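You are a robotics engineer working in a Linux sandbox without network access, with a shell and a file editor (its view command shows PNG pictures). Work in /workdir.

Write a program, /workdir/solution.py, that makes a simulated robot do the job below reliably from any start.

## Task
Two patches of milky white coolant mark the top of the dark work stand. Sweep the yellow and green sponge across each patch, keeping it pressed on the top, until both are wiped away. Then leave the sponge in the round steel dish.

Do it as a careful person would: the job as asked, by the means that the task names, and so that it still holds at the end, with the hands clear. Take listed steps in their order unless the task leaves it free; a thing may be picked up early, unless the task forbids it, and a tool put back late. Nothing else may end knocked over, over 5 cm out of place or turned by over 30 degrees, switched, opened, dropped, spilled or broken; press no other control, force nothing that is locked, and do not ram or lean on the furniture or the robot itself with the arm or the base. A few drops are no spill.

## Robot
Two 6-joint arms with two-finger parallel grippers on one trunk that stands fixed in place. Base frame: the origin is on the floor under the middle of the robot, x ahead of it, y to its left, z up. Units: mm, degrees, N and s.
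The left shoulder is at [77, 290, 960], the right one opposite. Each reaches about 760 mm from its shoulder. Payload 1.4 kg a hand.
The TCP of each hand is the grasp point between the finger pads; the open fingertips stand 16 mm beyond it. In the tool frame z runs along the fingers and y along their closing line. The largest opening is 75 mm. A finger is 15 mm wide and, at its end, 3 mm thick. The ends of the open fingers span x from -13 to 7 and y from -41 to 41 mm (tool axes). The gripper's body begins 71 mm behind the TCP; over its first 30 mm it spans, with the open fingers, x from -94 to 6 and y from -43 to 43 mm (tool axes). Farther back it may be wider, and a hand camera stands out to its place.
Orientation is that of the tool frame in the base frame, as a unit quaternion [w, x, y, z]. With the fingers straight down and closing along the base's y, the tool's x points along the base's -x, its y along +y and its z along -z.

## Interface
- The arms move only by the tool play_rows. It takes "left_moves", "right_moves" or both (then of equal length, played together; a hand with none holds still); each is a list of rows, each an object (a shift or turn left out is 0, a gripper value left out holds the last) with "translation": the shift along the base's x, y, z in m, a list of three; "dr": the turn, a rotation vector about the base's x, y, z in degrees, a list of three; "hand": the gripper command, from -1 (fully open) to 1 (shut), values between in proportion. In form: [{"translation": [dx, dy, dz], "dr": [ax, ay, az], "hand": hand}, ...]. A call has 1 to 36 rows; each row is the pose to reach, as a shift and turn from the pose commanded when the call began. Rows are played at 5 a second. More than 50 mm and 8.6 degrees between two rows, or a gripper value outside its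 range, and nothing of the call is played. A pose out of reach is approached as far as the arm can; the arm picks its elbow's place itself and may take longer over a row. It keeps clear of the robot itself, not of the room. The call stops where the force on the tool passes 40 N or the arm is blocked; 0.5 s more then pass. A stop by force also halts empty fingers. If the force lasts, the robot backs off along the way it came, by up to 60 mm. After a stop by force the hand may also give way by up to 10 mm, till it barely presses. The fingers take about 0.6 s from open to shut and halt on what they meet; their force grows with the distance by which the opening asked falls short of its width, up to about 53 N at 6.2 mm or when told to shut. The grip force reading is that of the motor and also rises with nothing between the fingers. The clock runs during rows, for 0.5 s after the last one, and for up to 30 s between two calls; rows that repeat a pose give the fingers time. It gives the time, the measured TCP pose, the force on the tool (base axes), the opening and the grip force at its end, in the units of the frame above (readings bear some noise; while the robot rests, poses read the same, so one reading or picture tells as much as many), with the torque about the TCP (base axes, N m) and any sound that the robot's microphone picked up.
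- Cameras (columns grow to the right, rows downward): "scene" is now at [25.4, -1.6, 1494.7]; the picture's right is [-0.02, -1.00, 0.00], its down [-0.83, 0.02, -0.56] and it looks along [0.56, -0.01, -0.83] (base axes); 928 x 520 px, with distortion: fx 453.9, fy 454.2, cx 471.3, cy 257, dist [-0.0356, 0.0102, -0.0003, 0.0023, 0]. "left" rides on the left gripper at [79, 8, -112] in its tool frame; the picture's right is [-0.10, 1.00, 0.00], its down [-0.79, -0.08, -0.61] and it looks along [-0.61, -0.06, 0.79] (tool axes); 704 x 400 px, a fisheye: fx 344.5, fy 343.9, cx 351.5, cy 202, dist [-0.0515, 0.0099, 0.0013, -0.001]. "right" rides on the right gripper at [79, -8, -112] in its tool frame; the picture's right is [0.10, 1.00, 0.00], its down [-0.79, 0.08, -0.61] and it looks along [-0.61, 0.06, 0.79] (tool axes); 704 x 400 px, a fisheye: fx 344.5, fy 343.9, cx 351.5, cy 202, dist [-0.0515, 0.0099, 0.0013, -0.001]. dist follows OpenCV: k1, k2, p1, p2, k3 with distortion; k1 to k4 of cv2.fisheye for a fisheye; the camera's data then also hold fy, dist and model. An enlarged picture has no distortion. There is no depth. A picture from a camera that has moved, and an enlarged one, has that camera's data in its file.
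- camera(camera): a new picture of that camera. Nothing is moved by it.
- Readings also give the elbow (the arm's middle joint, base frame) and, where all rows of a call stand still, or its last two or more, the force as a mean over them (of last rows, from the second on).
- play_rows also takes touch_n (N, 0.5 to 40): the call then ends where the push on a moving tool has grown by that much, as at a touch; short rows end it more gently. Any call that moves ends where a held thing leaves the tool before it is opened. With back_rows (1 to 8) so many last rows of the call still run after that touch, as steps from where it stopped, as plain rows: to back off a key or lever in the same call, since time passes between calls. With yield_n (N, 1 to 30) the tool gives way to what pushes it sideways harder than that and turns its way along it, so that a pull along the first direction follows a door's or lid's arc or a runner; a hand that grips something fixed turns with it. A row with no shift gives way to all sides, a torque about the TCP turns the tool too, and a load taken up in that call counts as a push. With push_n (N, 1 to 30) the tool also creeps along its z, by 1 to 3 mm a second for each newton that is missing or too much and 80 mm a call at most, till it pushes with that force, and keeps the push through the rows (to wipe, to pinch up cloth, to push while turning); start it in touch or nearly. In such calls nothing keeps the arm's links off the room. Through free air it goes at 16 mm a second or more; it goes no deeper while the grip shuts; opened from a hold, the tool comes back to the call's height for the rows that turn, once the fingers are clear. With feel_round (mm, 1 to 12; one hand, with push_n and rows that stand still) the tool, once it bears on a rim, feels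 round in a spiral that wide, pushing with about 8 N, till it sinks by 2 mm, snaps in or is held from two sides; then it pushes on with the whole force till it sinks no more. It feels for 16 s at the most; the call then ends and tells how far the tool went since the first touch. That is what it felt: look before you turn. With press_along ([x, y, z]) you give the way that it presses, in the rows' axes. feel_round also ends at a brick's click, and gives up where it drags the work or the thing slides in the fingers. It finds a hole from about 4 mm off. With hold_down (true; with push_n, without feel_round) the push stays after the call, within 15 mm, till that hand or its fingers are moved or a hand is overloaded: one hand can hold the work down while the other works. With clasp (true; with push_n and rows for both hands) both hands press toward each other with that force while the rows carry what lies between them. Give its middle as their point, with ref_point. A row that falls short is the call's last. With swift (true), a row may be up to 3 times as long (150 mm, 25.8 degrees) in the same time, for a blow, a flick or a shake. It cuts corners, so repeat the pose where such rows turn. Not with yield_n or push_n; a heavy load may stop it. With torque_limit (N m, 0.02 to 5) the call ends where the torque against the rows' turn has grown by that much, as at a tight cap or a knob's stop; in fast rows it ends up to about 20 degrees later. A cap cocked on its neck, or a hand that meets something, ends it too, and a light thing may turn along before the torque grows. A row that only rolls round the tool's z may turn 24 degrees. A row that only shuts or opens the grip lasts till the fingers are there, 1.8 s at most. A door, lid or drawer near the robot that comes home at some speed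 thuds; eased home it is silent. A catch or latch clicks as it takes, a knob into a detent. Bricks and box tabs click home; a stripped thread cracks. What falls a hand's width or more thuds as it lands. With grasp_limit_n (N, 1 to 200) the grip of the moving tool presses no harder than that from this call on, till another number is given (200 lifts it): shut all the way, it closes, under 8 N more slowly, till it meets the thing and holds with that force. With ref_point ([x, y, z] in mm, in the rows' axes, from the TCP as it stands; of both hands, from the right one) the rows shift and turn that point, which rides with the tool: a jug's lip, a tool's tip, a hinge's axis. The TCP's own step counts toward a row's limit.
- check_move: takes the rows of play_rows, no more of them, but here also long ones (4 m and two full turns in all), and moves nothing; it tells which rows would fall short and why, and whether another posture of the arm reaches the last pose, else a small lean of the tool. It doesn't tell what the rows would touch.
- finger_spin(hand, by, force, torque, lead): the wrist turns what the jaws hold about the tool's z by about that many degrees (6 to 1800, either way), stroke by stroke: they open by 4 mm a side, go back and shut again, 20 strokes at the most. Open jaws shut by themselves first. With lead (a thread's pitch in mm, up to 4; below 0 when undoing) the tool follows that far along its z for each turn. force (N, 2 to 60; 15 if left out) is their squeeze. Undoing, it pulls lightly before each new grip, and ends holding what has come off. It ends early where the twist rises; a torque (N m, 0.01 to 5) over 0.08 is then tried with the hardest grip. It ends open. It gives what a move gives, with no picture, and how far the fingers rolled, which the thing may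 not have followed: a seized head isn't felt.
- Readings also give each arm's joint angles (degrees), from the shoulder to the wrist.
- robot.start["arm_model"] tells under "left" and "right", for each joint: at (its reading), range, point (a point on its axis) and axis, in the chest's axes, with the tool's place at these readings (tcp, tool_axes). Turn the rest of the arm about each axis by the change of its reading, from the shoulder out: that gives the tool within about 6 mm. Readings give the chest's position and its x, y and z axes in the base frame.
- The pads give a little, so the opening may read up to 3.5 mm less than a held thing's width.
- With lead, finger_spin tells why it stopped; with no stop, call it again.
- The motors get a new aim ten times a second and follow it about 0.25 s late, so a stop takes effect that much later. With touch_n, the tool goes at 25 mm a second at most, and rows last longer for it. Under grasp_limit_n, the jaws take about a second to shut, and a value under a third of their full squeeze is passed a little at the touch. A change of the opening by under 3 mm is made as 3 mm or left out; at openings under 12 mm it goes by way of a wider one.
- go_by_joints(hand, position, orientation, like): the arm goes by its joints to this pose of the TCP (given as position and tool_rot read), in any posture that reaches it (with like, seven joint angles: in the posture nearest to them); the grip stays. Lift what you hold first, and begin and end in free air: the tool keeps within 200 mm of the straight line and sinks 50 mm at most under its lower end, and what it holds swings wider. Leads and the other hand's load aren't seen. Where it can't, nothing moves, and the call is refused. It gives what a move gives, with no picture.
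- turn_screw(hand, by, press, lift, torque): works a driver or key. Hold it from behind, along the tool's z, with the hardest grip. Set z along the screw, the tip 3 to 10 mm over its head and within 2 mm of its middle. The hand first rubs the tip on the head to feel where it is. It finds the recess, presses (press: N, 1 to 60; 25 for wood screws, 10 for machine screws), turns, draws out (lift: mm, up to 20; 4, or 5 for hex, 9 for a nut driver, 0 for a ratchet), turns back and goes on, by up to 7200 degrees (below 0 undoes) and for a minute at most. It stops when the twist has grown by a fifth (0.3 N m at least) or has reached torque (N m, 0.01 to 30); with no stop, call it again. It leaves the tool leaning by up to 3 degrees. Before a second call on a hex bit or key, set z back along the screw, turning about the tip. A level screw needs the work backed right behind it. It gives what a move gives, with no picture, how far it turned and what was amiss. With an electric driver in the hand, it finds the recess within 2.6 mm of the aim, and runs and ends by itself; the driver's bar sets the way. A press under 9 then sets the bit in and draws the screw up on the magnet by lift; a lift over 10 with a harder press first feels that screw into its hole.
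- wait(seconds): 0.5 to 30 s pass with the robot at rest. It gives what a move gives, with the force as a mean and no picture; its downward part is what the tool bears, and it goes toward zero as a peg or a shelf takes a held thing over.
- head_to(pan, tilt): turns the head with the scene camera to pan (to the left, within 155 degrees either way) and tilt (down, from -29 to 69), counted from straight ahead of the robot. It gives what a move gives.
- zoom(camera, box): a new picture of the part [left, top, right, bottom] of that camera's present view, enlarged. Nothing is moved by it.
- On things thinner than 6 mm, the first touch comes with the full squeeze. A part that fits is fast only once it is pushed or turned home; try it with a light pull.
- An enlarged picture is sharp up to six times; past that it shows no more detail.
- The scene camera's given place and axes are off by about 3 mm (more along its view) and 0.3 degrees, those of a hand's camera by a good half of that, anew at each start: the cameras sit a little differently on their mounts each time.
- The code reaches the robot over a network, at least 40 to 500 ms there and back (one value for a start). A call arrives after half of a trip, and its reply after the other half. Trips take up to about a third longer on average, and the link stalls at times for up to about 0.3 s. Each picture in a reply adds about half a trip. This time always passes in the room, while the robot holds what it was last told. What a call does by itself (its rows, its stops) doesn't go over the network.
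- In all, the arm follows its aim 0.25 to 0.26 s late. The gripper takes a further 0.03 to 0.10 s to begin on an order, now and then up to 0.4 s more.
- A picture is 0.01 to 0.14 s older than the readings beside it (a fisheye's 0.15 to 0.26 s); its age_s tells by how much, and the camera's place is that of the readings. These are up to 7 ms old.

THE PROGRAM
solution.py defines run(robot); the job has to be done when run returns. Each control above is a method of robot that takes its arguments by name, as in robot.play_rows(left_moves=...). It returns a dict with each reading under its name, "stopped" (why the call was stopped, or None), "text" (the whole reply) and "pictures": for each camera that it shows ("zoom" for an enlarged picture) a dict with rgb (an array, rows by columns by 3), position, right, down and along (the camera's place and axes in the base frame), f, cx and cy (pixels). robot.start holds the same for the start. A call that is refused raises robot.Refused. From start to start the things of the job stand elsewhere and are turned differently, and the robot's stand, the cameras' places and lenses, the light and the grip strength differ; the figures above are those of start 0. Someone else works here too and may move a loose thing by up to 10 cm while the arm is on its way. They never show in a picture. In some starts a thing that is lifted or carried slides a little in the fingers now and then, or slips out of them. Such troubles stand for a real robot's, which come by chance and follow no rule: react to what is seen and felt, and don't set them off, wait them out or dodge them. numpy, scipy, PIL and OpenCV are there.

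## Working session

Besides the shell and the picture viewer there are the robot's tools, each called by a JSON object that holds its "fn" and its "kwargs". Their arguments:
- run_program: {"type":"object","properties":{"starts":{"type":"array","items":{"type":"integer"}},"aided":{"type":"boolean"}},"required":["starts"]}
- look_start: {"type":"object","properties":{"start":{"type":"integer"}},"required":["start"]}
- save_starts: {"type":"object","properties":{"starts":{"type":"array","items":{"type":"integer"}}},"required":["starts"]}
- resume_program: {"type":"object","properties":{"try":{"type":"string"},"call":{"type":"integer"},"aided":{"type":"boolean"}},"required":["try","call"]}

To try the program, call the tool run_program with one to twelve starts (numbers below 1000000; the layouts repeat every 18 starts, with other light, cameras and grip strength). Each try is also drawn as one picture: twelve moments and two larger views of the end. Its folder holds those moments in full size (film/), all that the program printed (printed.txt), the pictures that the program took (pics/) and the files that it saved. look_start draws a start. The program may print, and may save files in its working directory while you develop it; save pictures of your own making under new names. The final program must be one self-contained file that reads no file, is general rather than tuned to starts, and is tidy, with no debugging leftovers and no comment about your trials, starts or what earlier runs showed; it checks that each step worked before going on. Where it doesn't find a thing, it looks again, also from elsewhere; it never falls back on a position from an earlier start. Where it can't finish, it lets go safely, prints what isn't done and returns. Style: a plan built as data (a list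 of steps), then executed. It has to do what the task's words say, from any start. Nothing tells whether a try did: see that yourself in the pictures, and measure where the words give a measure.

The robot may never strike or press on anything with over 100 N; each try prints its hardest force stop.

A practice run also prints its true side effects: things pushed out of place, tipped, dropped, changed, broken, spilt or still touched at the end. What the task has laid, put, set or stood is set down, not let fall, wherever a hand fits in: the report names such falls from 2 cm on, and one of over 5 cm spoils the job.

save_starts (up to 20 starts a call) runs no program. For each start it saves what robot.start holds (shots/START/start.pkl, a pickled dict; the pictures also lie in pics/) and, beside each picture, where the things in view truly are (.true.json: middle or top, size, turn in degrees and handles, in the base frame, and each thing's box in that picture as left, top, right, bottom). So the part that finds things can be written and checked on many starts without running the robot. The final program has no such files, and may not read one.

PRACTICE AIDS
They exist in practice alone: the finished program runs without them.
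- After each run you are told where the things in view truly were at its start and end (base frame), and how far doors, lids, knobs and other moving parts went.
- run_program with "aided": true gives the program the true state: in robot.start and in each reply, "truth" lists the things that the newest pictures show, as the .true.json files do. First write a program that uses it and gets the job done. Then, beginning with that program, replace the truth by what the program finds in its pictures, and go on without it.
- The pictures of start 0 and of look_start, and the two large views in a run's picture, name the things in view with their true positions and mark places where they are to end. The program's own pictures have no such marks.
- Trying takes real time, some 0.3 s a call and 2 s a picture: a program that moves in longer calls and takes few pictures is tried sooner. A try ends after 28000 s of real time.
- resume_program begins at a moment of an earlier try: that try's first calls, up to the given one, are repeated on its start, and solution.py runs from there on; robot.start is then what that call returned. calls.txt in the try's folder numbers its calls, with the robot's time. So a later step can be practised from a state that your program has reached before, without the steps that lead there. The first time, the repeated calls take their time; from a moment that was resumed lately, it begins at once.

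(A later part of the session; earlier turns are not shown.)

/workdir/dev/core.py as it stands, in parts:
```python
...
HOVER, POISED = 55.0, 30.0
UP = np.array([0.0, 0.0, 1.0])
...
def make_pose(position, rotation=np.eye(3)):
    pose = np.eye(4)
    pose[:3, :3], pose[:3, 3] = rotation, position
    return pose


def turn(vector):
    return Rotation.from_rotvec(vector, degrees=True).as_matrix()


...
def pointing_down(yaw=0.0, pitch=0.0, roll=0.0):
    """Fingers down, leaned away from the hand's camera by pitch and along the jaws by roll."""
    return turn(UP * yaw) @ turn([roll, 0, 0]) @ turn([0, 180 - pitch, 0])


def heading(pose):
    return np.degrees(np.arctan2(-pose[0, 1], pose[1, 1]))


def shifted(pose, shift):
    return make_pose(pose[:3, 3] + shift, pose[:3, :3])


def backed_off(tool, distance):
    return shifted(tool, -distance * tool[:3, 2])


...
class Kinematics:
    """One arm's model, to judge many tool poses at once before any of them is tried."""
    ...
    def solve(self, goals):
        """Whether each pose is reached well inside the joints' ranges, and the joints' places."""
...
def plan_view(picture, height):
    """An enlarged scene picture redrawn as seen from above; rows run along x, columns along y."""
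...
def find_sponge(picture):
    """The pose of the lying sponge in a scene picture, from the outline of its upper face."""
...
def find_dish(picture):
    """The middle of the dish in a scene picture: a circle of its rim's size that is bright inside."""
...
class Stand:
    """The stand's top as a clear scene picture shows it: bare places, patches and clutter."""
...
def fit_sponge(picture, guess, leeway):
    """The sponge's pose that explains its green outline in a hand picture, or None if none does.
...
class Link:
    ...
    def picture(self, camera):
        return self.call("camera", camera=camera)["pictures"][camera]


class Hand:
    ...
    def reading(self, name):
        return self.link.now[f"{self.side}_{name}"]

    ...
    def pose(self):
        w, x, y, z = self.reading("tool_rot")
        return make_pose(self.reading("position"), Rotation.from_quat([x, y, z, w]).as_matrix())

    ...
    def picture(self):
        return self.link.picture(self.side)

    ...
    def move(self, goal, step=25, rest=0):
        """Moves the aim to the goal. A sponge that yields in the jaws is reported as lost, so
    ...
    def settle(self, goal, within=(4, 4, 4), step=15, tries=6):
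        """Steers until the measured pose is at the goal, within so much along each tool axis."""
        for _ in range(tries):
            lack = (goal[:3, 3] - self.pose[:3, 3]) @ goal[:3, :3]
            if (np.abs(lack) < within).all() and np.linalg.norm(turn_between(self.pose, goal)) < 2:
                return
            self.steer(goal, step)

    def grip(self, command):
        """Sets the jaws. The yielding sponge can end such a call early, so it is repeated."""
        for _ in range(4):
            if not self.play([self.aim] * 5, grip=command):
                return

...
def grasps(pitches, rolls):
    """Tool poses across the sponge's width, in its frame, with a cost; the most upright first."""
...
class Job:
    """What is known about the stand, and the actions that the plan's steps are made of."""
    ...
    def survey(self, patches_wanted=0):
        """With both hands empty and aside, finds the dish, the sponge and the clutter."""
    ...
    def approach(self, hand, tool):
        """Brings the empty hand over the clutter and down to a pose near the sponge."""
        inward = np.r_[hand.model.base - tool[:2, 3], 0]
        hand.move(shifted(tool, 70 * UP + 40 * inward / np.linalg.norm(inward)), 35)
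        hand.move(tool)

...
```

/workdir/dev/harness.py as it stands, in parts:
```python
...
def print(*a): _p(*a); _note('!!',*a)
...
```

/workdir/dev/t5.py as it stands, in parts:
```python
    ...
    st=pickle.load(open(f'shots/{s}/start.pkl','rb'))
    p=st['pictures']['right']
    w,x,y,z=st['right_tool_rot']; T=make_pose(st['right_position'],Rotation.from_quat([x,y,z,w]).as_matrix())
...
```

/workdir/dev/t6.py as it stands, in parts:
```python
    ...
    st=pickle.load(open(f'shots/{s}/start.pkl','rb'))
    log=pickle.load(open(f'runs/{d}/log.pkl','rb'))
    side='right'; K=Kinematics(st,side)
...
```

View /workdir/view/a.jpg

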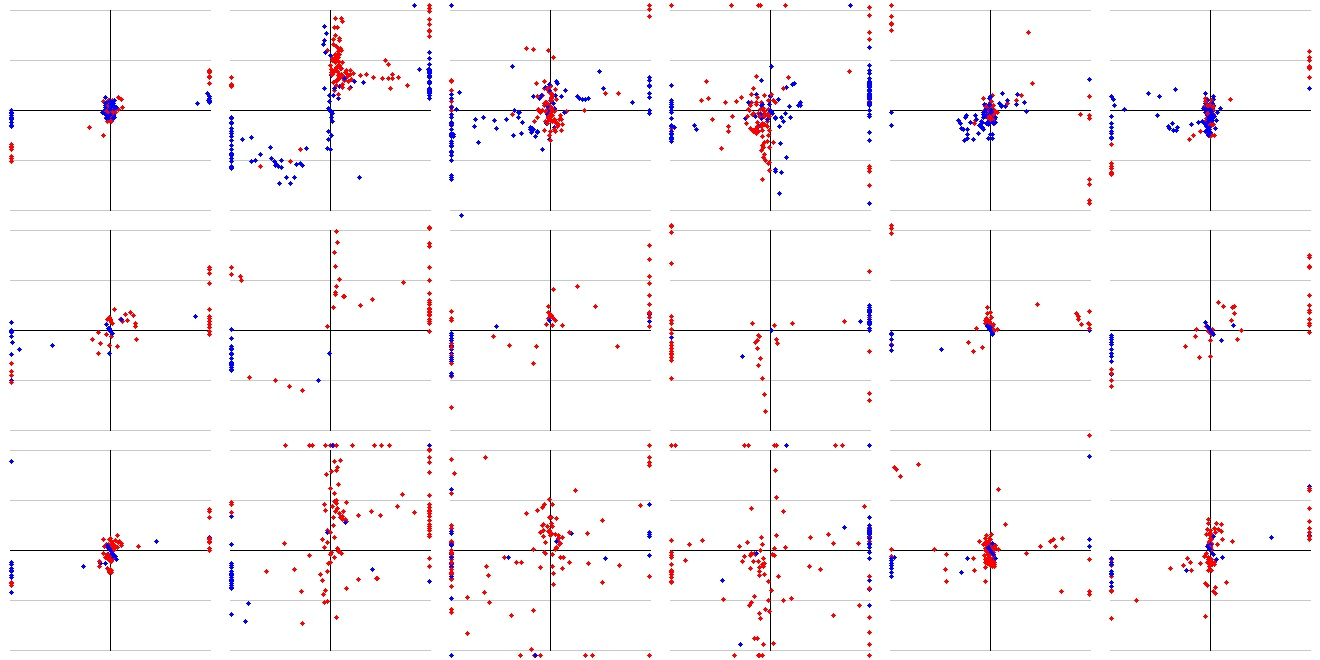

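View /workdir/runs/008_start4/film.png

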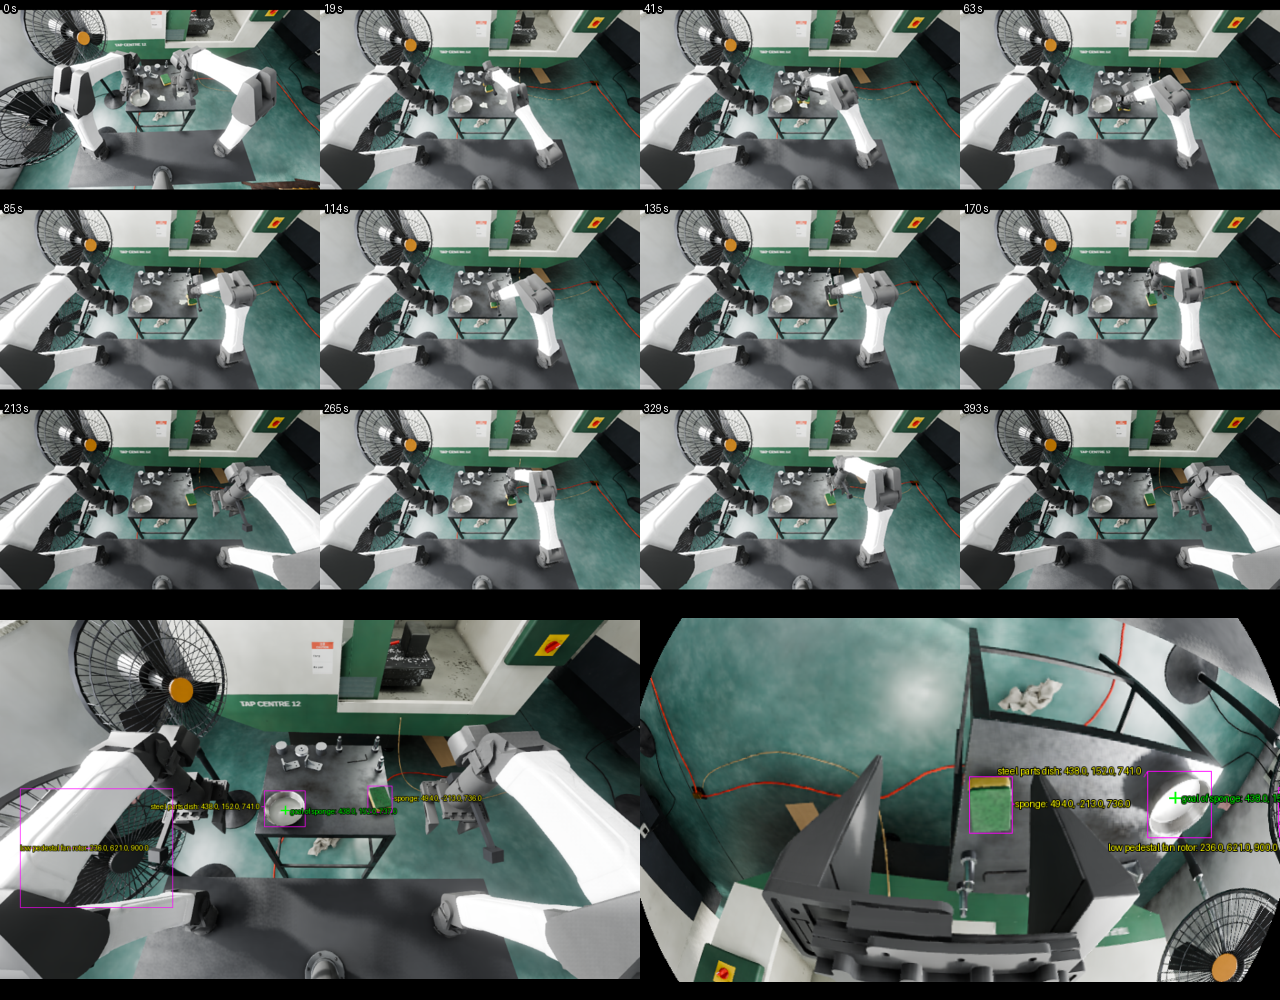

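```bash
cd /workdir && cut -c1-170 runs/008_start4/trace.txt | sed -n 10,100p
```

```text
    find_sponge ([613.6, -49.1], 18)
7 approach<pick_up t10.4 r n12 [549.6, -77.6, 870.3] F[-9.7, -5.0, -0.9] g75.0/0.1 q[25, 45, 0, 69, 35, 93, 6] 
8 approach<pick_up t12.0 r n4 [586.8, -59.0, 801.6] F[-11.6, -6.3, 0.5] g75.0/0.1 q[25, 60, 0, 56, 32, 93, 6] 
9 line_up<pick_up sponge[618.0, -48.0, 736.0] steel [438.0, 152.0, 741.0]
    fit_sponge ([622.5, -42.6, 734.5], 18.9, [-1.0, -0.7])
10 settle<line_up<pick_up t14.1 r n4 [609.3, -47.9, 775.0] F[-13.2, -7.2, 2.2] g75.0/0.0 q[25, 70, 0, 42, 35, 93, 5] 
11 line_up<pick_up sponge[618.0, -48.0, 736.0] steel [438.0, 152.0, 741.0]
    fit_sponge ([622.4, -43.4, 734.3], 18.8, [-1.0, -1.0])
12 settle<line_up<pick_up t16.1 r n4 [623.2, -41.1, 748.3] F[-9.6, -4.7, 1.1] g75.0/0.1 q[25, 81, 0, 28, 39, 93, 5] 
13 line_up<pick_up sponge[618.0, -48.0, 736.0] steel [438.0, 152.0, 741.0]
    fit_sponge ([622.5, -45.1, 734.4], 18.8, [-0.8, -0.8])
14 grip<pick_up t18.9 r n5 [625.7, -39.4, 753.7] F[-6.6, -2.9, 2.1] g31.0/8.9 q[25, 81, 0, 26, 39, 92, 5] 
15 settle<lift<pick_up t20.1 r n2 [619.1, -42.2, 764.4] F[-7.9, -3.7, 1.9] g31.0/9.1 q[25, 81, 0, 24, 44, 92, 5] 
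16 settle<lift<pick_up t21.4 r n2 [625.9, -38.6, 774.5] F[7.6, 4.8, -2.2] g31.0/9.2 q[25, 79, 0, 25, 42, 92, 5] 
17 pick_up sponge[617.0, -44.0, 755.0] steel [438.0, 152.0, 741.0]
18 settle<lift<carry<wipe t23.2 r n2 [629.2, -37.7, 809.0] F[-4.9, -3.0, 0.3] g31.0/9.0 q[25, 78, 0, 19, 47, 92, 5] 
19 settle<lift<carry<wipe t24.4 r n1 [621.8, -40.0, 794.2] F[-1.7, -1.5, 2.5] g31.0/8.9 q[25, 81, 0, 16, 50, 92, 5] 
20 carry<wipe t27.7 r n13 [492.4, -0.0, 791.1] F[9.1, 3.1, -1.7] g31.0/8.5 q[30, 55, 0, 67, 39, 63, -55] 
21 check_hold<carry<wipe sponge[494.0, -11.0, 774.0] steel [438.0, 152.0, 741.0]
22 look<dish_has_moved<wipe sponge[494.0, -11.0, 774.0] steel [438.0, 152.0, 741.0]
    find_dish [437. 151.]
23 settle<touch_down<wipe t30.0 r n3 [493.8, 4.9, 780.3] F[-5.5, -3.3, 1.9] g31.0/8.9 q[30, 56, 0, 69, 35, 63, -55] 
24 settle<touch_down<wipe t31.2 r n2 [490.9, 3.4, 764.8] F[-1.5, -2.2, 1.9] g31.0/8.7 q[30, 57, 0, 69, 34, 63, -55] 
25 touch_down<wipe t32.5 r n3 [490.9, 3.7, 762.9] F[-0.9, -1.5, 0.7] g31.0/9.1 q[30, 57, 0, 70, 33, 63, -55] 
26 touch_down<wipe t33.9 r n3 [490.3, 3.5, 759.5] F[-1.1, -0.6, 0.9] g31.0/8.7 q[30, 58, 0, 70, 33, 63, -55] 
27 touch_down<wipe t35.3 r n3 [490.2, 3.8, 755.8] F[1.2, -0.3, 2.0] g31.0/9.7 q[30, 58, 0, 70, 33, 63, -55] 
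28 touch_down<wipe t36.7 r n3 [490.6, 3.7, 755.0] F[-1.5, -1.2, 2.7] g31.0/8.9 q[30, 58, 0, 70, 32, 63, -55] 
29 touch_down<wipe t38.0 r n3 [490.9, 4.1, 753.2] F[-1.2, -1.7, 3.1] g31.0/9.3 q[30, 59, 0, 70, 32, 63, -55] 
30 touch_down<wipe t39.4 r n3 [491.5, 4.2, 752.3] F[-1.2, -1.1, 3.6] g31.2/9.9 q[30, 59, 0, 70, 32, 63, -55] 
31 touch_down<wipe t40.8 r n3 [491.7, 4.6, 751.0] F[-3.3, -2.0, 3.4] g31.2/9.7 q[30, 59, 0, 70, 32, 63, -55] 
32 touch_down<wipe t42.2 r n3 [491.7, 4.8, 749.7] F[-4.6, -3.2, 4.3] g31.2/9.9 q[30, 59, 0, 70, 31, 63, -55] 
33 touch_down<wipe t43.6 r n3 [492.8, 5.4, 748.8] F[-3.8, -2.2, 6.1] g31.2/9.7 q[30, 59, 0, 69, 31, 63, -55] 
34 wipe t45.9 r n8 [441.2, 13.9, 748.4] F[4.7, 1.4, 2.6] g31.2/9.7 q[34, 48, 0, 94, 10, 65, -51] 
35 wipe t48.3 r n8 [486.5, 15.4, 747.3] F[-6.6, -2.2, 6.0] g31.2/10.4 q[31, 60, 0, 70, 30, 61, -55] 
36 wipe t51.1 r n10 [420.0, 16.4, 747.8] F[5.6, 1.9, 2.7] g31.2/9.3 q[36, 45, 0, 101, 5, 65, -49] 
37 wipe t54.1 r n11 [491.7, 15.4, 746.6] F[-8.0, -2.0, 7.9] g31.2/10.0 q[30, 61, 0, 68, 31, 60, -55] 
38 wipe t57.0 r n11 [422.9, -3.2, 747.1] F[5.0, 1.2, 3.1] g31.2/9.5 q[34, 43, 0, 105, 2, 64, -52] 
39 wipe t60.0 r n11 [489.8, -7.4, 746.2] F[-7.0, -1.8, 6.3] g31.2/10.2 q[28, 58, 0, 73, 30, 59, -57] 
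40 wipe t63.0 r n11 [423.3, -0.4, 747.0] F[5.8, 0.6, 2.5] g31.2/9.9 q[34, 44, 0, 104, 3, 65, -51] 
41 wipe t66.0 r n11 [492.1, 2.4, 746.1] F[-7.6, -1.9, 6.2] g31.2/10.4 q[29, 60, 0, 70, 31, 59, -56] 
42 settle<lift<wipe t67.3 r n3 [491.4, -4.0, 752.7] F[0.1, 1.5, -1.3] g31.2/8.8 q[29, 59, 0, 70, 33, 61, -57] 
43 settle<lift<wipe t68.5 r n2 [492.6, -4.5, 774.0] F[0.8, 0.1, -2.3] g31.0/8.8 q[29, 56, 0, 69, 36, 61, -57] 
44 check_hold<wipe sponge[492.0, -12.0, 757.0] steel [438.0, 152.0, 741.0]
45 carry<wipe t72.6 r n14 [502.2, -219.1, 784.1] F[4.6, 2.2, -2.0] g31.0/8.8 q[9, 34, 0, 109, 4, 88, 0] 
46 check_hold<carry<wipe sponge[494.0, -220.0, 769.0] steel [438.0, 152.0, 741.0]
47 look<dish_has_moved<wipe sponge[494.0, -220.0, 769.0] steel [438.0, 152.0, 741.0]
    find_dish [437. 151.]
48 settle<touch_down<wipe t74.7 r n2 [508.0, -221.4, 775.1] F[-3.0, -0.9, 2.5] g31.0/9.1 q[9, 36, 0, 111, -1, 89, 0] 
49 settle<touch_down<wipe t75.9 r n2 [502.7, -222.7, 763.1] F[-1.3, -0.5, 1.7] g31.0/9.2 q[9, 37, 0, 111, -1, 89, 0] 
50 touch_down<wipe t77.2 r n3 [501.7, -222.9, 761.4] F[-0.4, 0.6, 2.1] g31.0/9.1 q[9, 37, 0, 111, -1, 89, 0] 
51 touch_down<wipe t78.6 r n3 [501.4, -222.7, 758.3] F[-2.2, 0.2, 1.3] g31.0/8.9 q[9, 38, 0, 111, -1, 89, 0] 
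52 touch_down<wipe t80.0 r n3 [501.3, -222.7, 754.9] F[-1.4, 0.5, 0.9] g31.0/9.0 q[9, 38, 0, 111, -2, 89, 0] 
53 touch_down<wipe t81.4 r n3 [502.6, -222.7, 753.5] F[-1.1, -0.2, 2.2] g31.0/8.9 q[9, 39, 0, 111, -2, 89, 0] 
54 touch_down<wipe t82.7 r n3 [503.0, -222.3, 751.4] F[-1.7, -0.7, 2.4] g31.0/9.1 q[9, 39, 0, 111, -3, 89, 0] 
55 touch_down<wipe t84.1 r n3 [503.9, -222.6, 750.0] F[-1.9, -1.0, 3.6] g31.2/9.3 q[9, 39, 0, 111, -3, 89, 0] 
56 touch_down<wipe t85.5 r n3 [505.3, -222.2, 749.1] F[-2.1, 0.5, 4.0] g31.2/9.3 q[9, 40, 0, 111, -4, 89, 0] 
57 touch_down<wipe t86.8 r n3 [506.1, -221.9, 747.8] F[-1.8, -0.2, 5.1] g31.2/9.4 q[9, 40, 0, 111, -4, 89, 0] 
58 touch_down<wipe t88.2 r n3 [507.2, -221.8, 746.2] F[-2.4, -0.2, 6.9] g31.2/9.8 q[9, 40, 0, 111, -5, 89, 0] 
59 wipe t91.8 r n14 [493.0, -83.0, 747.9] F[-2.2, -4.4, 4.6] g31.2/9.6 q[29, 44, 0, 103, -2, 101, 16] 
60 wipe t95.4 r n14 [522.2, -203.8, 746.5] F[3.1, 2.7, 2.2] g31.2/10.0 q[10, 42, 0, 110, -9, 87, 1] 
61 wipe t99.0 r n14 [489.3, -78.3, 747.3] F[-3.1, -3.3, 3.8] g31.2/9.9 q[29, 44, 0, 104, -3, 101, 16] 
62 wipe t102.7 r n15 [512.6, -220.8, 746.2] F[2.8, 2.8, 1.3] g31.2/10.3 q[8, 40, 0, 114, -11, 86, 0] 
63 wipe t106.5 r n15 [471.8, -81.0, 746.6] F[-2.0, -3.6, 5.3] g31.2/9.7 q[30, 42, 0, 109, -6, 102, 17] 
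64 wipe t110.3 r n15 [497.4, -224.4, 746.1] F[2.3, 2.7, 2.1] g31.2/10.4 q[8, 38, 0, 118, -14, 86, 0] 
65 wipe t114.1 r n15 [478.1, -79.7, 746.5] F[-2.8, -3.9, 5.1] g31.2/10.2 q[30, 43, 0, 107, -4, 102, 17] 
66 wipe t117.8 r n15 [503.0, -220.1, 745.9] F[2.5, 2.8, 2.9] g31.2/10.2 q[8, 39, 0, 116, -13, 86, 0] 
67 settle<lift<wipe t119.2 r n3 [484.8, -231.8, 760.2] F[5.6, 0.9, -3.7] g31.0/8.6 q[8, 35, 0, 117, -4, 87, -1] 
68 settle<lift<wipe t120.4 r n2 [495.5, -226.8, 773.0] F[4.2, 0.1, -3.5] g31.0/8.6 q[8, 33, 0, 116, -5, 87, -1] 
69 check_hold<wipe sponge[488.0, -229.0, 757.0] steel [438.0, 152.0, 741.0]
!! Trying to wipe both patches away: the sponge has shifted in the jaws.
70 settle<touch_down<recover t121.8 r n1 [504.2, -225.1, 778.5] F[-4.3, -1.3, 1.7] g31.0/9.2 q[8, 34, 0, 113, -2, 88, -1] 
71 settle<touch_down<recover t123.0 r n2 [496.6, -225.0, 764.4] F[-1.1, 0.3, 2.9] g31.0/9.4 q[9, 36, 0, 113, -1, 88, -1] 
72 touch_down<recover t124.4 r n3 [495.8, -225.4, 761.9] F[-0.3, -1.1, 2.2] g31.0/9.6 q[9, 36, 0, 113, -1, 88, -1] 
73 touch_down<recover t125.8 r n3 [495.2, -225.5, 758.4] F[-0.9, -0.5, 1.5] g31.0/9.7 q[9, 37, 0, 113, -2, 88, -1] 
74 touch_down<recover t127.1 r n3 [496.2, -225.3, 756.5] F[-0.3, 0.2, 1.2] g31.0/9.0 q[9, 37, 0, 113, -2, 88, -1] 
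75 touch_down<recover t128.5 r n3 [496.5, -225.0, 754.0] F[-0.2, -0.5, 2.3] g31.0/9.1 q[9, 38, 0, 113, -3, 88, -1] 
76 touch_down<recover t129.9 r n3 [497.0, -224.7, 753.1] F[-1.1, -0.2, 2.0] g31.0/8.9 q[9, 38, 0, 113, -3, 88, -1] 
77 touch_down<recover t131.3 r n3 [498.0, -224.8, 751.6] F[-1.3, -1.0, 3.0] g31.0/9.5 q[9, 38, 0, 113, -4, 88, -1] 
78 touch_down<recover t132.6 r n3 [498.8, -224.5, 750.1] F[-1.6, -0.6, 4.2] g31.2/9.1 q[9, 39, 0, 113, -4, 88, -1] 
79 grip<let_go<recover t135.2 r n5 [498.9, -225.0, 750.8] F[1.0, 0.2, -0.1] g74.8/0.0 q[9, 38, 0, 113, -4, 88, -1] 
80 let_go<recover t137.2 r n6 [461.0, -232.3, 798.0] F[4.0, 1.2, -2.0] g74.8/0.1 q[9, 25, 0, 120, 2, 88, -1] 
81 rise<park<recover t138.6 r n3 [457.8, -232.0, 853.8] F[-1.3, -0.5, -2.7] g74.8/0.0 q[9, 18, 0, 116, 15, 88, -1] 
82 park<recover t141.0 r n8 [238.7, -283.7, 997.3] F[0.1, 0.5, -2.5] g74.8/0.1 q[4, -14, 0, 112, 77, 90, 4] 
83 look<survey sponge[492.0, -227.0, 736.0] steel [438.0, 152.0, 741.0]
    find_dish [437. 151.]
    find_sponge ([487.2, -226.1], 10)
84 approach<pick_up t144.1 r n8 [444.6, -234.8, 875.8] F[-8.5, -1.7, -1.0] g74.8/0.1 q[9, 34, 0, 83, 57, 90, 0] 
85 approach<pick_up t145.7 r n4 [482.1, -228.0, 806.6] F[-6.6, -1.8, -0.8] g74.8/0.1 q[9, 47, 0, 76, 51, 90, 0] 
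86 line_up<pick_up sponge[492.0, -227.0, 736.0] steel [438.0, 152.0, 741.0]
    fit_sponge ([495.6, -223.6, 730.2], 10.9, [-0.7, -1.0])
87 settle<line_up<pick_up t147.8 r n4 [497.5, -224.6, 773.5] F[-6.6, -1.1, 0.5] g74.8/0.1 q[9, 53, 0, 74, 46, 89, -1] 
```

```bash
cd /workdir && grep -n -E "remains|!!" runs/008_start4/trace.txt | cut -c1-150 | head; cat > dev/pics.py <<'EOF'
import sys,pickle,cv2,numpy as np
# usage: pics.py cols width run:call,call ...
cols,w=int(sys.argv[1]),int(sys.argv[2]); ims=[]
for a in sys.argv[3:]:
    d,cs=a.split(':'); log=pickle.load(open(f'runs/{d}/log.pkl','rb'))
    for c in cs.split(','):
        n,k,r=log[int(c)-1]; im=list(r['pictures'].values())[0]['rgb'][...,::-1].copy()
        im=cv2.resize(im,(w,int(w*im.shape[0]/im.shape[1])),interpolation=cv2.INTER_AREA)
        cv2.putText(im,f"{d}:{c} {k['who'][:30]}",(4,14),0,0.45,(0,0,255),1); ims.append(im)
h=max(i.shape[0] for i in ims); ims=[np.vstack([i,np.zeros((h-i.shape[0],w,3),np.uint8)]) for i in ims]
while len(ims)%cols: ims.append(np.zeros_like(ims[0]))
cv2.imwrite('view/a.jpg',np.vstack([np.hstack(ims[i:i+cols]) for i in range(0,len(ims),cols)]))
EOF
python dev/pics.py 3 500 008_start4:13,17,21,44,69,83
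```

```text
79:!! Trying to wipe both patches away: the sponge has shifted in the jaws.
114:!! Trying to wipe both patches away: there is no room to sweep across a patch.
147:!! Trying to wipe both patches away: there is no room to sweep across a patch.
179:!! Trying to wipe both patches away: there is no room to sweep across a patch.
215:!! Trying to wipe both patches away: there is no room to sweep across a patch.
251:!! Trying to wipe both patches away: there is no room to sweep across a patch.
283:!! Trying to wipe both patches away: there is no room to sweep across a patch.
313:!! Trying to wipe both patches away: there is no room to sweep across a patch.
325:!! Not done: wipe both patches away; leave the sponge in the dish.
```

View /workdir/view/a.jpg

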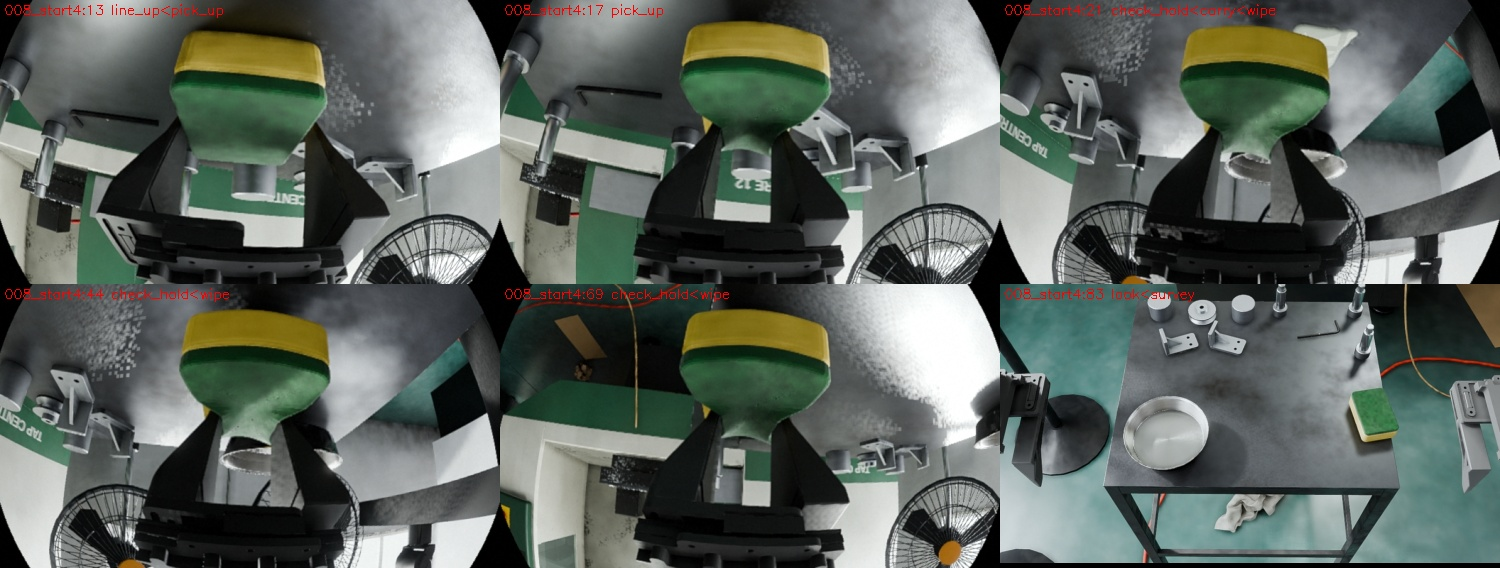

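```bash
cd /workdir && cat > dev/t3.py <<'EOF'
import sys; sys.path.insert(0,'dev')
from core import *
import pickle
ims=[]
for a in sys.argv[1:]:
    d,_,cs=a.partition(':'); log=pickle.load(open(f'runs/{d}/log.pkl','rb'))
    calls=[int(c) for c in cs.split(',')] if cs else [next(i+1 for i,l in enumerate(log) if l[0]=='zoom')]
    for c in calls:
        p=log[c-1][2]['pictures']['zoom']; dish,sp=find_dish(p),find_sponge(p)
        S=Stand(p,dish,sp); v=plan_view(p,0).astype(np.uint8)[...,::-1].copy()
        m=S.clutter>0; v[m]=(v[m]*0.5+np.c_[S.clutter[m]*0,S.clutter[m]*1.4,S.clutter[m]*0+127]).astype(np.uint8)
        for mk,col in [(S.top,(255,0,0))]+[(q,(0,255,0)) for q in S.patches]:
            cv2.drawContours(v,cv2.findContours(mk.astype(np.uint8),0,1)[0],-1,col,2)
        v=np.ascontiguousarray(v[::-1,::-1]); cv2.putText(v,f'{d}:{c}',(5,25),0,0.8,(0,0,255),2)
        ims.append(cv2.resize(v,None,fx=0.5,fy=0.5,interpolation=cv2.INTER_AREA))
cols=min(4,len(ims))
while len(ims)%cols: ims.append(np.zeros_like(ims[0]))
cv2.imwrite('view/a.jpg',np.vstack([np.hstack(ims[i:i+cols]) for i in range(0,len(ims),cols)]))
EOF
python dev/t3.py 008_start4:6,83 008_start17 006_start0 006_start1 006_start2 006_start3 006_start5 006_start6 006_start7
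```

```text
(no output)
```

View /workdir/view/a.jpg

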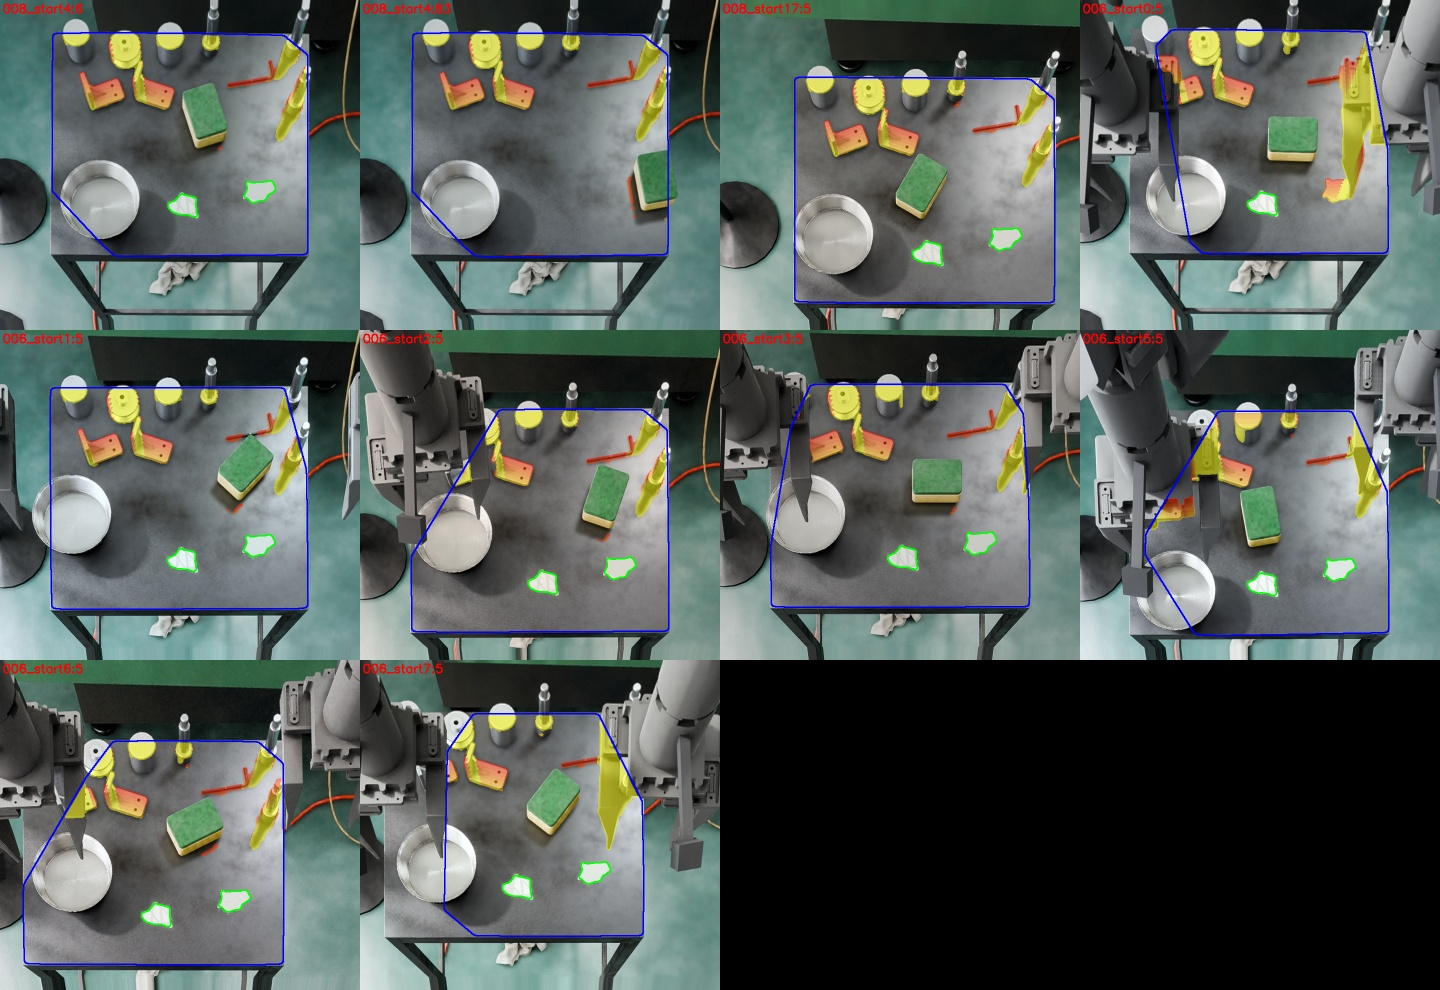

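```bash
cd /workdir && cat > dev/t7.py <<'EOF'
import sys; sys.path.insert(0,'dev')
from core import *
import pickle,json,glob
np.set_printoptions(precision=0,suppress=True,linewidth=170)
st=pickle.load(open('shots/0/start.pkl','rb'))
print(st['arm_model']['right']['range'])
for s in range(18):
    st=pickle.load(open(f'shots/{s}/start.pkl','rb'))
    T=json.load(open(glob.glob(f'shots/{s}/pics/*scene*.true.json')[0]))
    if s==0: print(str(T)[:600])
    T=T if isinstance(T,list) else T['things']
    sp=find_sponge(st['pictures']['scene'])
    t=[x for x in T if x['name']=='sponge']
    d=[x for x in T if 'dish' in x['name']]
    line=f"{s} sp{t[0]['centre'][:2] if t else None} dish{d[0]['centre'][:2] if d else None} "
    if sp is None: print(line,'none'); continue
    line+=f"yaw {heading(sp):.0f} "
    for side in('right','left'):
      for el in (26,15):
        K=Kinematics(st,side); K.limits[2,0]=el
        opts=[]
        for p,r,al in product(range(-15,46,5),range(-25,26,5),(0,-15,15)):
            c,g=grasps([p],[r])[0]
            for f in (0,180):
                opts.append((c+abs(al),p,r,al,sp@make_pose([0,0,0],turn(UP*f))@shifted(g,np.array([al,0,0]))))
        opts.sort(key=lambda o:o[0])
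        ok=K.solve([o[4] for o in opts])[0]&K.solve([backed_off(o[4],HOVER) for o in opts])[0]
        line+=f" | {side[0]}{el} {opts[ok.argmax()][1:4] if ok.any() else None}"
    print(line)
EOF
python dev/t7.py
```

```text
[[-148.0, 173.0], [-88.0, 118.0], [0.0, 0.0], [2.0, 175.0], [-88.0, 88.0], [2.0, 178.0], [-118.0, 118.0]]
{'time_s': 0.0, 'things': [{'name': 'sponge', 'centre': [568.0, -64.0, 736.0], 'corners': [[597.0, -110.0, 737.0], [599.0, -20.0, 749.0], [539.0, -19.0, 723.0], [537.0, -108.0, 723.0]], 'top_z': 752.0, 'box': [473, 229, 520, 263]}, {'name': 'steel parts dish', 'centre': [442.0, 139.0, 741.0], 'size': [150.0, 146.0, 42.0], 'yaw': -174.0, 'tilt': 0, 'foot_top_z': [720.0, 762.0], 'box': [349, 261, 431, 333]}, {'name': 'stepped steel shaft', 'centre': [650.0, -228.0, 762.0], 'size': [32.0, 32.0, 85.0], 'yaw': 120.0, 'tilt': 0, 'foot_top_z': [720.0, 805.0]}]}
0 sp[568.0, -64.0] dish[442.0, 139.0] yaw 88  | r26 (-10, 0, 0) | r15 (-10, 0, 0) | l26 (40, 10, 0) | l15 (45, 5, 0)
1 sp[573.0, -130.0] dish[468.0, 204.0] yaw -43  | r26 (15, 0, 0) | r15 (15, 0, 0) | l26 (45, 0, 0) | l15 (45, 0, 0)
2 sp[511.0, -129.0] dish[428.0, 165.0] yaw -18  | r26 (5, 0, 0) | r15 (5, 0, 0) | l26 (35, 0, 0) | l15 (35, 0, 0)
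3 sp[542.0, -72.0] dish[464.0, 178.0] yaw -90  | r26 (0, 0, 0) | r15 (0, 0, 0) | l26 (45, 0, 0) | l15 (45, 0, 0)
4 sp[618.0, -48.0] dish[438.0, 152.0] yaw 18  | r26 (30, 0, 0) | r15 (30, 0, 0) | l26 (40, -15, 0) | l15 (40, -15, 0)
5 sp[475.0, -3.0] dish[322.0, 158.0] yaw 11  | r26 (10, 0, 0) | r15 (10, 0, 0) | l26 (10, 0, 0) | l15 (10, 0, 0)
6 sp[515.0, -31.0] dish[414.0, 200.0] yaw -64  | r26 (5, -5, 0) | r15 (5, -5, 0) | l26 (20, 0, 0) | l15 (20, 0, 0)
7 sp[558.0, -28.0] dish[426.0, 194.0] yaw -38  | r26 (-5, -5, 0) | r15 (-5, -5, 0) | l26 (30, 0, 0) | l15 (30, 0, 0)
8 sp[512.0, 11.0] dish[400.0, 232.0] yaw -72  | r26 (5, 5, 0) | r15 (5, 5, 0) | l26 (15, 0, 0) | l15 (15, 0, 0)
9 sp[643.0, -162.0] dish[538.0, 132.0] yaw 89  | r26 (5, 15, 0) | r15 (5, 15, 0) | l26 None | l15 None
10 sp[618.0, -3.0] dish[469.0, 242.0] yaw 20  | r26 (40, 0, 0) | r15 (40, 0, 0) | l26 (45, -5, 0) | l15 (45, -5, 0)
11 sp[619.0, -113.0] dish[442.0, 103.0] yaw -89  | r26 (-5, 10, 0) | r15 (0, 10, 0) | l26 (45, 25, -15) | l15 (45, 25, 0)
12 sp[627.0, -41.0] dish[453.0, 172.0] yaw 9  | r26 (35, 0, 0) | r15 (35, 0, 0) | l26 (45, -15, 0) | l15 (45, -15, 0)
13 sp[567.0, -109.0] dish[464.0, 173.0] yaw 60  | r26 (15, 0, 0) | r15 (15, 0, 0) | l26 None | l15 None
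14 sp[563.0, -67.0] dish[378.0, 192.0] yaw 70  | r26 (20, 0, 0) | r15 (20, 0, 0) | l26 (0, -20, 0) | l15 (5, -20, 0)
15 sp[532.0, -87.0] dish[362.0, 161.0] yaw 1  | r26 (10, 0, 0) | r15 (10, 0, 0) | l26 (35, 0, 0) | l15 (30, 0, 0)
16 sp[566.0, -104.0] dish[400.0, 102.0] yaw 28  | r26 (15, 0, 0) | r15 (15, 0, 0) | l26 (-5, 25, 0) | l15 (-15, 20, 0)
17 sp[472.0, -42.0] dish[368.0, 124.0] yaw -31  | r26 (5, 0, 0) | r15 (5, 0, 0) | l26 (15, 0, 0) | l15 (15, 0, 0)
```

```bash
cd /workdir && cat dev/core.py > solution.py && cat >> solution.py <<'EOF'

import pickle
def run(robot):
    np.set_printoptions(precision=1,suppress=True,linewidth=150)
    job=Job(robot); job.survey(); hand=job.hands[1]
    sp=job.sponge; print('sponge',sp[:3,3],heading(sp))
    out=np.r_[sp[:2,3]-hand.model.base,0]; out/=np.linalg.norm(out)
    yaw=np.degrees(np.arctan2(out[1],out[0]))
    for pitch in range(10,50,5):
        R=pointing_down(yaw,pitch); tip=R@[7,0,16]
        tool=make_pose(sp[:3,3]+UP*16+out*8-tip,R)
        if hand.model.solve([tool,shifted(tool,UP*25)])[0].all(): break
    print('pitch',pitch)
    job.approach(hand,shifted(tool,UP*25))
    hand.grip(0.2)
    def show(t): print(t,hand.pose[:3,3]-tool[:3,3],hand.reading('contact_force'),hand.reading('finger_gap'))
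    p=hand.picture(); f=fit_sponge(p,sp,40); print('fit',None if f is None else f[:3,3])
    hand.settle(shifted(tool,UP*10)); show('poised')
    hand.move(shifted(hand.aim,-UP*2),rest=2); f0=hand.support; show('base')
    for _ in range(14):
        hand.move(shifted(hand.aim,-UP*3),rest=2); show('down')
        if hand.support-f0>3: break
    hand.picture()
    for _ in range(5):
        hand.move(shifted(hand.aim,-out*20),10,rest=2); show('drag')
    hand.picture()
    hand.move(shifted(hand.aim,UP*60))
    job.survey(); print('sponge',job.sponge[:3,3],heading(job.sponge))
EOF
```

```text
(no output)
```

{"fn": "run_program", "kwargs": {"starts": [9,10], "aided": true}}

```text
start 9: the program ran to its end; ended at 37 s after 28 calls; force stops 0; side effects: crew sponge was laid on the spill, not wiped over it; picture: runs/010_start9/film.png
truly, at the start (base frame, mm): sponge middle [643.0, -162.0, 736.0]; steel parts dish middle [538.0, 132.0, 741.0], turned -88.0 degrees; stepped steel shaft middle [650.0, -278.0, 762.0], turned 120.0 degrees; hex key middle [715.0, -190.0, 722.0], turned -80.0 degrees; cast angle bracket middle [671.0, 1.0, 742.0], turned -108.0 degrees; stepped steel shaft middle [765.0, -275.0, 762.0], turned -90.0 degrees; dark work stand middle [575.0, -50.0, 360.0], turned -90.0 degrees; stepped steel shaft middle [765.0, -110.0, 762.0], turned -60.0 degrees; cast angle bracket middle [669.0, 101.0, 742.0], turned -69.0 degrees; round aluminium billet middle [755.0, -30.0, 740.0], turned -30.0 degrees
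truly, at the end (base frame, mm): sponge middle [557.0, -182.0, 736.0]; steel parts dish middle [538.0, 132.0, 741.0], turned -88.0 degrees; low pedestal fan rotor middle [236.0, 571.0, 900.0], turned to 0.0 degrees (shut 0.0, open 360.0)
truly, parts that move: low pedestal fan rotor turns from 0 (shut) to 360 (open) degrees: 0 at the start, 0 to 0 on the way, 0 at the end
sponge [ 639.6 -157.7  736. ] 87.0643265247345
pitch 30
fit [ 650.8 -157.1  737. ]
poised [ 0.8 -0.5 12.2] [-2.9, -1.4, 1.4] 30.4
base [ 0.7 -0.3  8.7] [-6.6, -2.1, 1.4] 30.4
down [ 0.4 -0.3  5.4] [-4.9, -2.0, 1.4] 30.4
down [ 0.9 -0.2  3.9] [-4.8, -1.0, 1.9] 30.4
down [ 1.2 -0.   3.5] [-4.8, -1.7, 2.9] 30.4
down [2.6 0.6 3.2] [0.8, -1.3, 3.0] 30.4
down [2.9 0.8 2.5] [-2.2, -0.5, 3.1] 30.4
down [3.5 0.9 1.3] [-4.0, -0.7, 4.8] 30.4
drag [-2.7 -0.2  0.5] [8.4, 1.1, 1.6] 30.4
drag [-18.5  -3.1   1.1] [6.6, 1.0, 2.3] 30.4
drag [-36.6  -7.9   1.2] [9.2, 1.7, 0.4] 30.4
drag [-55.6 -12.    0.2] [5.5, 1.4, 1.7] 30.4
drag [-75.9 -16.9   0.3] [6.3, 0.5, 2.6] 30.4
sponge [ 552.9 -178.3  736. ] -79.99201965332031

start 10: the program ran to its end; ended at 47 s after 31 calls; force stops 0; side effects: crew sponge was laid on the spill, not wiped over it; picture: runs/010_start10/film.png
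truly, at the start (base frame, mm): sponge middle [618.0, -3.0, 736.0]; steel parts dish middle [469.0, 242.0, 741.0], turned -177.0 degrees; stepped steel shaft middle [650.0, -178.0, 762.0], turned 120.0 degrees; cast angle bracket middle [669.0, 201.0, 742.0], turned -69.0 degrees; cast angle bracket middle [671.0, 101.0, 742.0], turned -108.0 degrees; hex key middle [715.0, -90.0, 722.0], turned -80.0 degrees; dark work stand middle [575.0, 50.0, 360.0], turned -90.0 degrees; stepped steel shaft middle [765.0, -175.0, 762.0], turned -90.0 degrees; turned pulley middle [755.0, 160.0, 733.0], turned 0.0 degrees; round aluminium billet middle [755.0, 70.0, 740.0], turned -30.0 degrees; round aluminium billet middle [760.0, 250.0, 740.0], turned 30.0 degrees
truly, at the end (base frame, mm): sponge middle [538.0, -44.0, 736.0]; steel parts dish middle [469.0, 242.0, 741.0], turned -177.0 degrees; low pedestal fan rotor middle [236.0, 671.0, 900.0], turned to 0.0 degrees (shut 0.0, open 360.0)
truly, parts that move: low pedestal fan rotor turns from 0 (shut) to 360 (open) degrees: 0 at the start, 0 to 0 on the way, 0 at the end
sponge [626.4   4.2 736. ] 19.98310089111328
pitch 40
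fit [621.4   6.  740.1]
poised [ 1.7 -0.4 12.5] [1.6, 1.8, 0.7] 30.5
base [ 0.7 -0.3  9.4] [-2.6, -1.9, 0.7] 30.5
down [2.2 0.8 6.2] [1.1, 1.2, 1.4] 30.5
down [2.9 1.4 5.5] [2.4, 0.6, 1.1] 30.5
down [3.3 1.6 5.4] [-1.3, -0.9, 2.2] 30.5
down [4.1 2.3 3.4] [-0.1, -0.4, 3.2] 30.5
down [5.  2.7 3.2] [-3.5, -2.7, 2.7] 30.5
down [5.4 3.  2.1] [-8.0, -3.9, 3.6] 30.5
down [6.4 3.7 1.8] [-2.9, -1.3, 3.7] 30.5
down [7.6 4.4 1.7] [-0.7, -0.3, 3.8] 30.5
drag [0.8 0.8 0.8] [6.7, 3.2, 1.6] 30.5
drag [-15.6  -8.2   0.9] [6.3, 3.4, 1.0] 30.5
drag [-32.  -16.4   0.7] [6.2, 2.7, 1.5] 30.5
drag [-49.9 -26.5   0.4] [4.8, 3.3, 0.7] 30.5
drag [-66.1 -34.9   0.1] [4.8, 2.6, 1.4] 30.5
sponge [545.9 -37.3 736. ] 20.224868774414062
```

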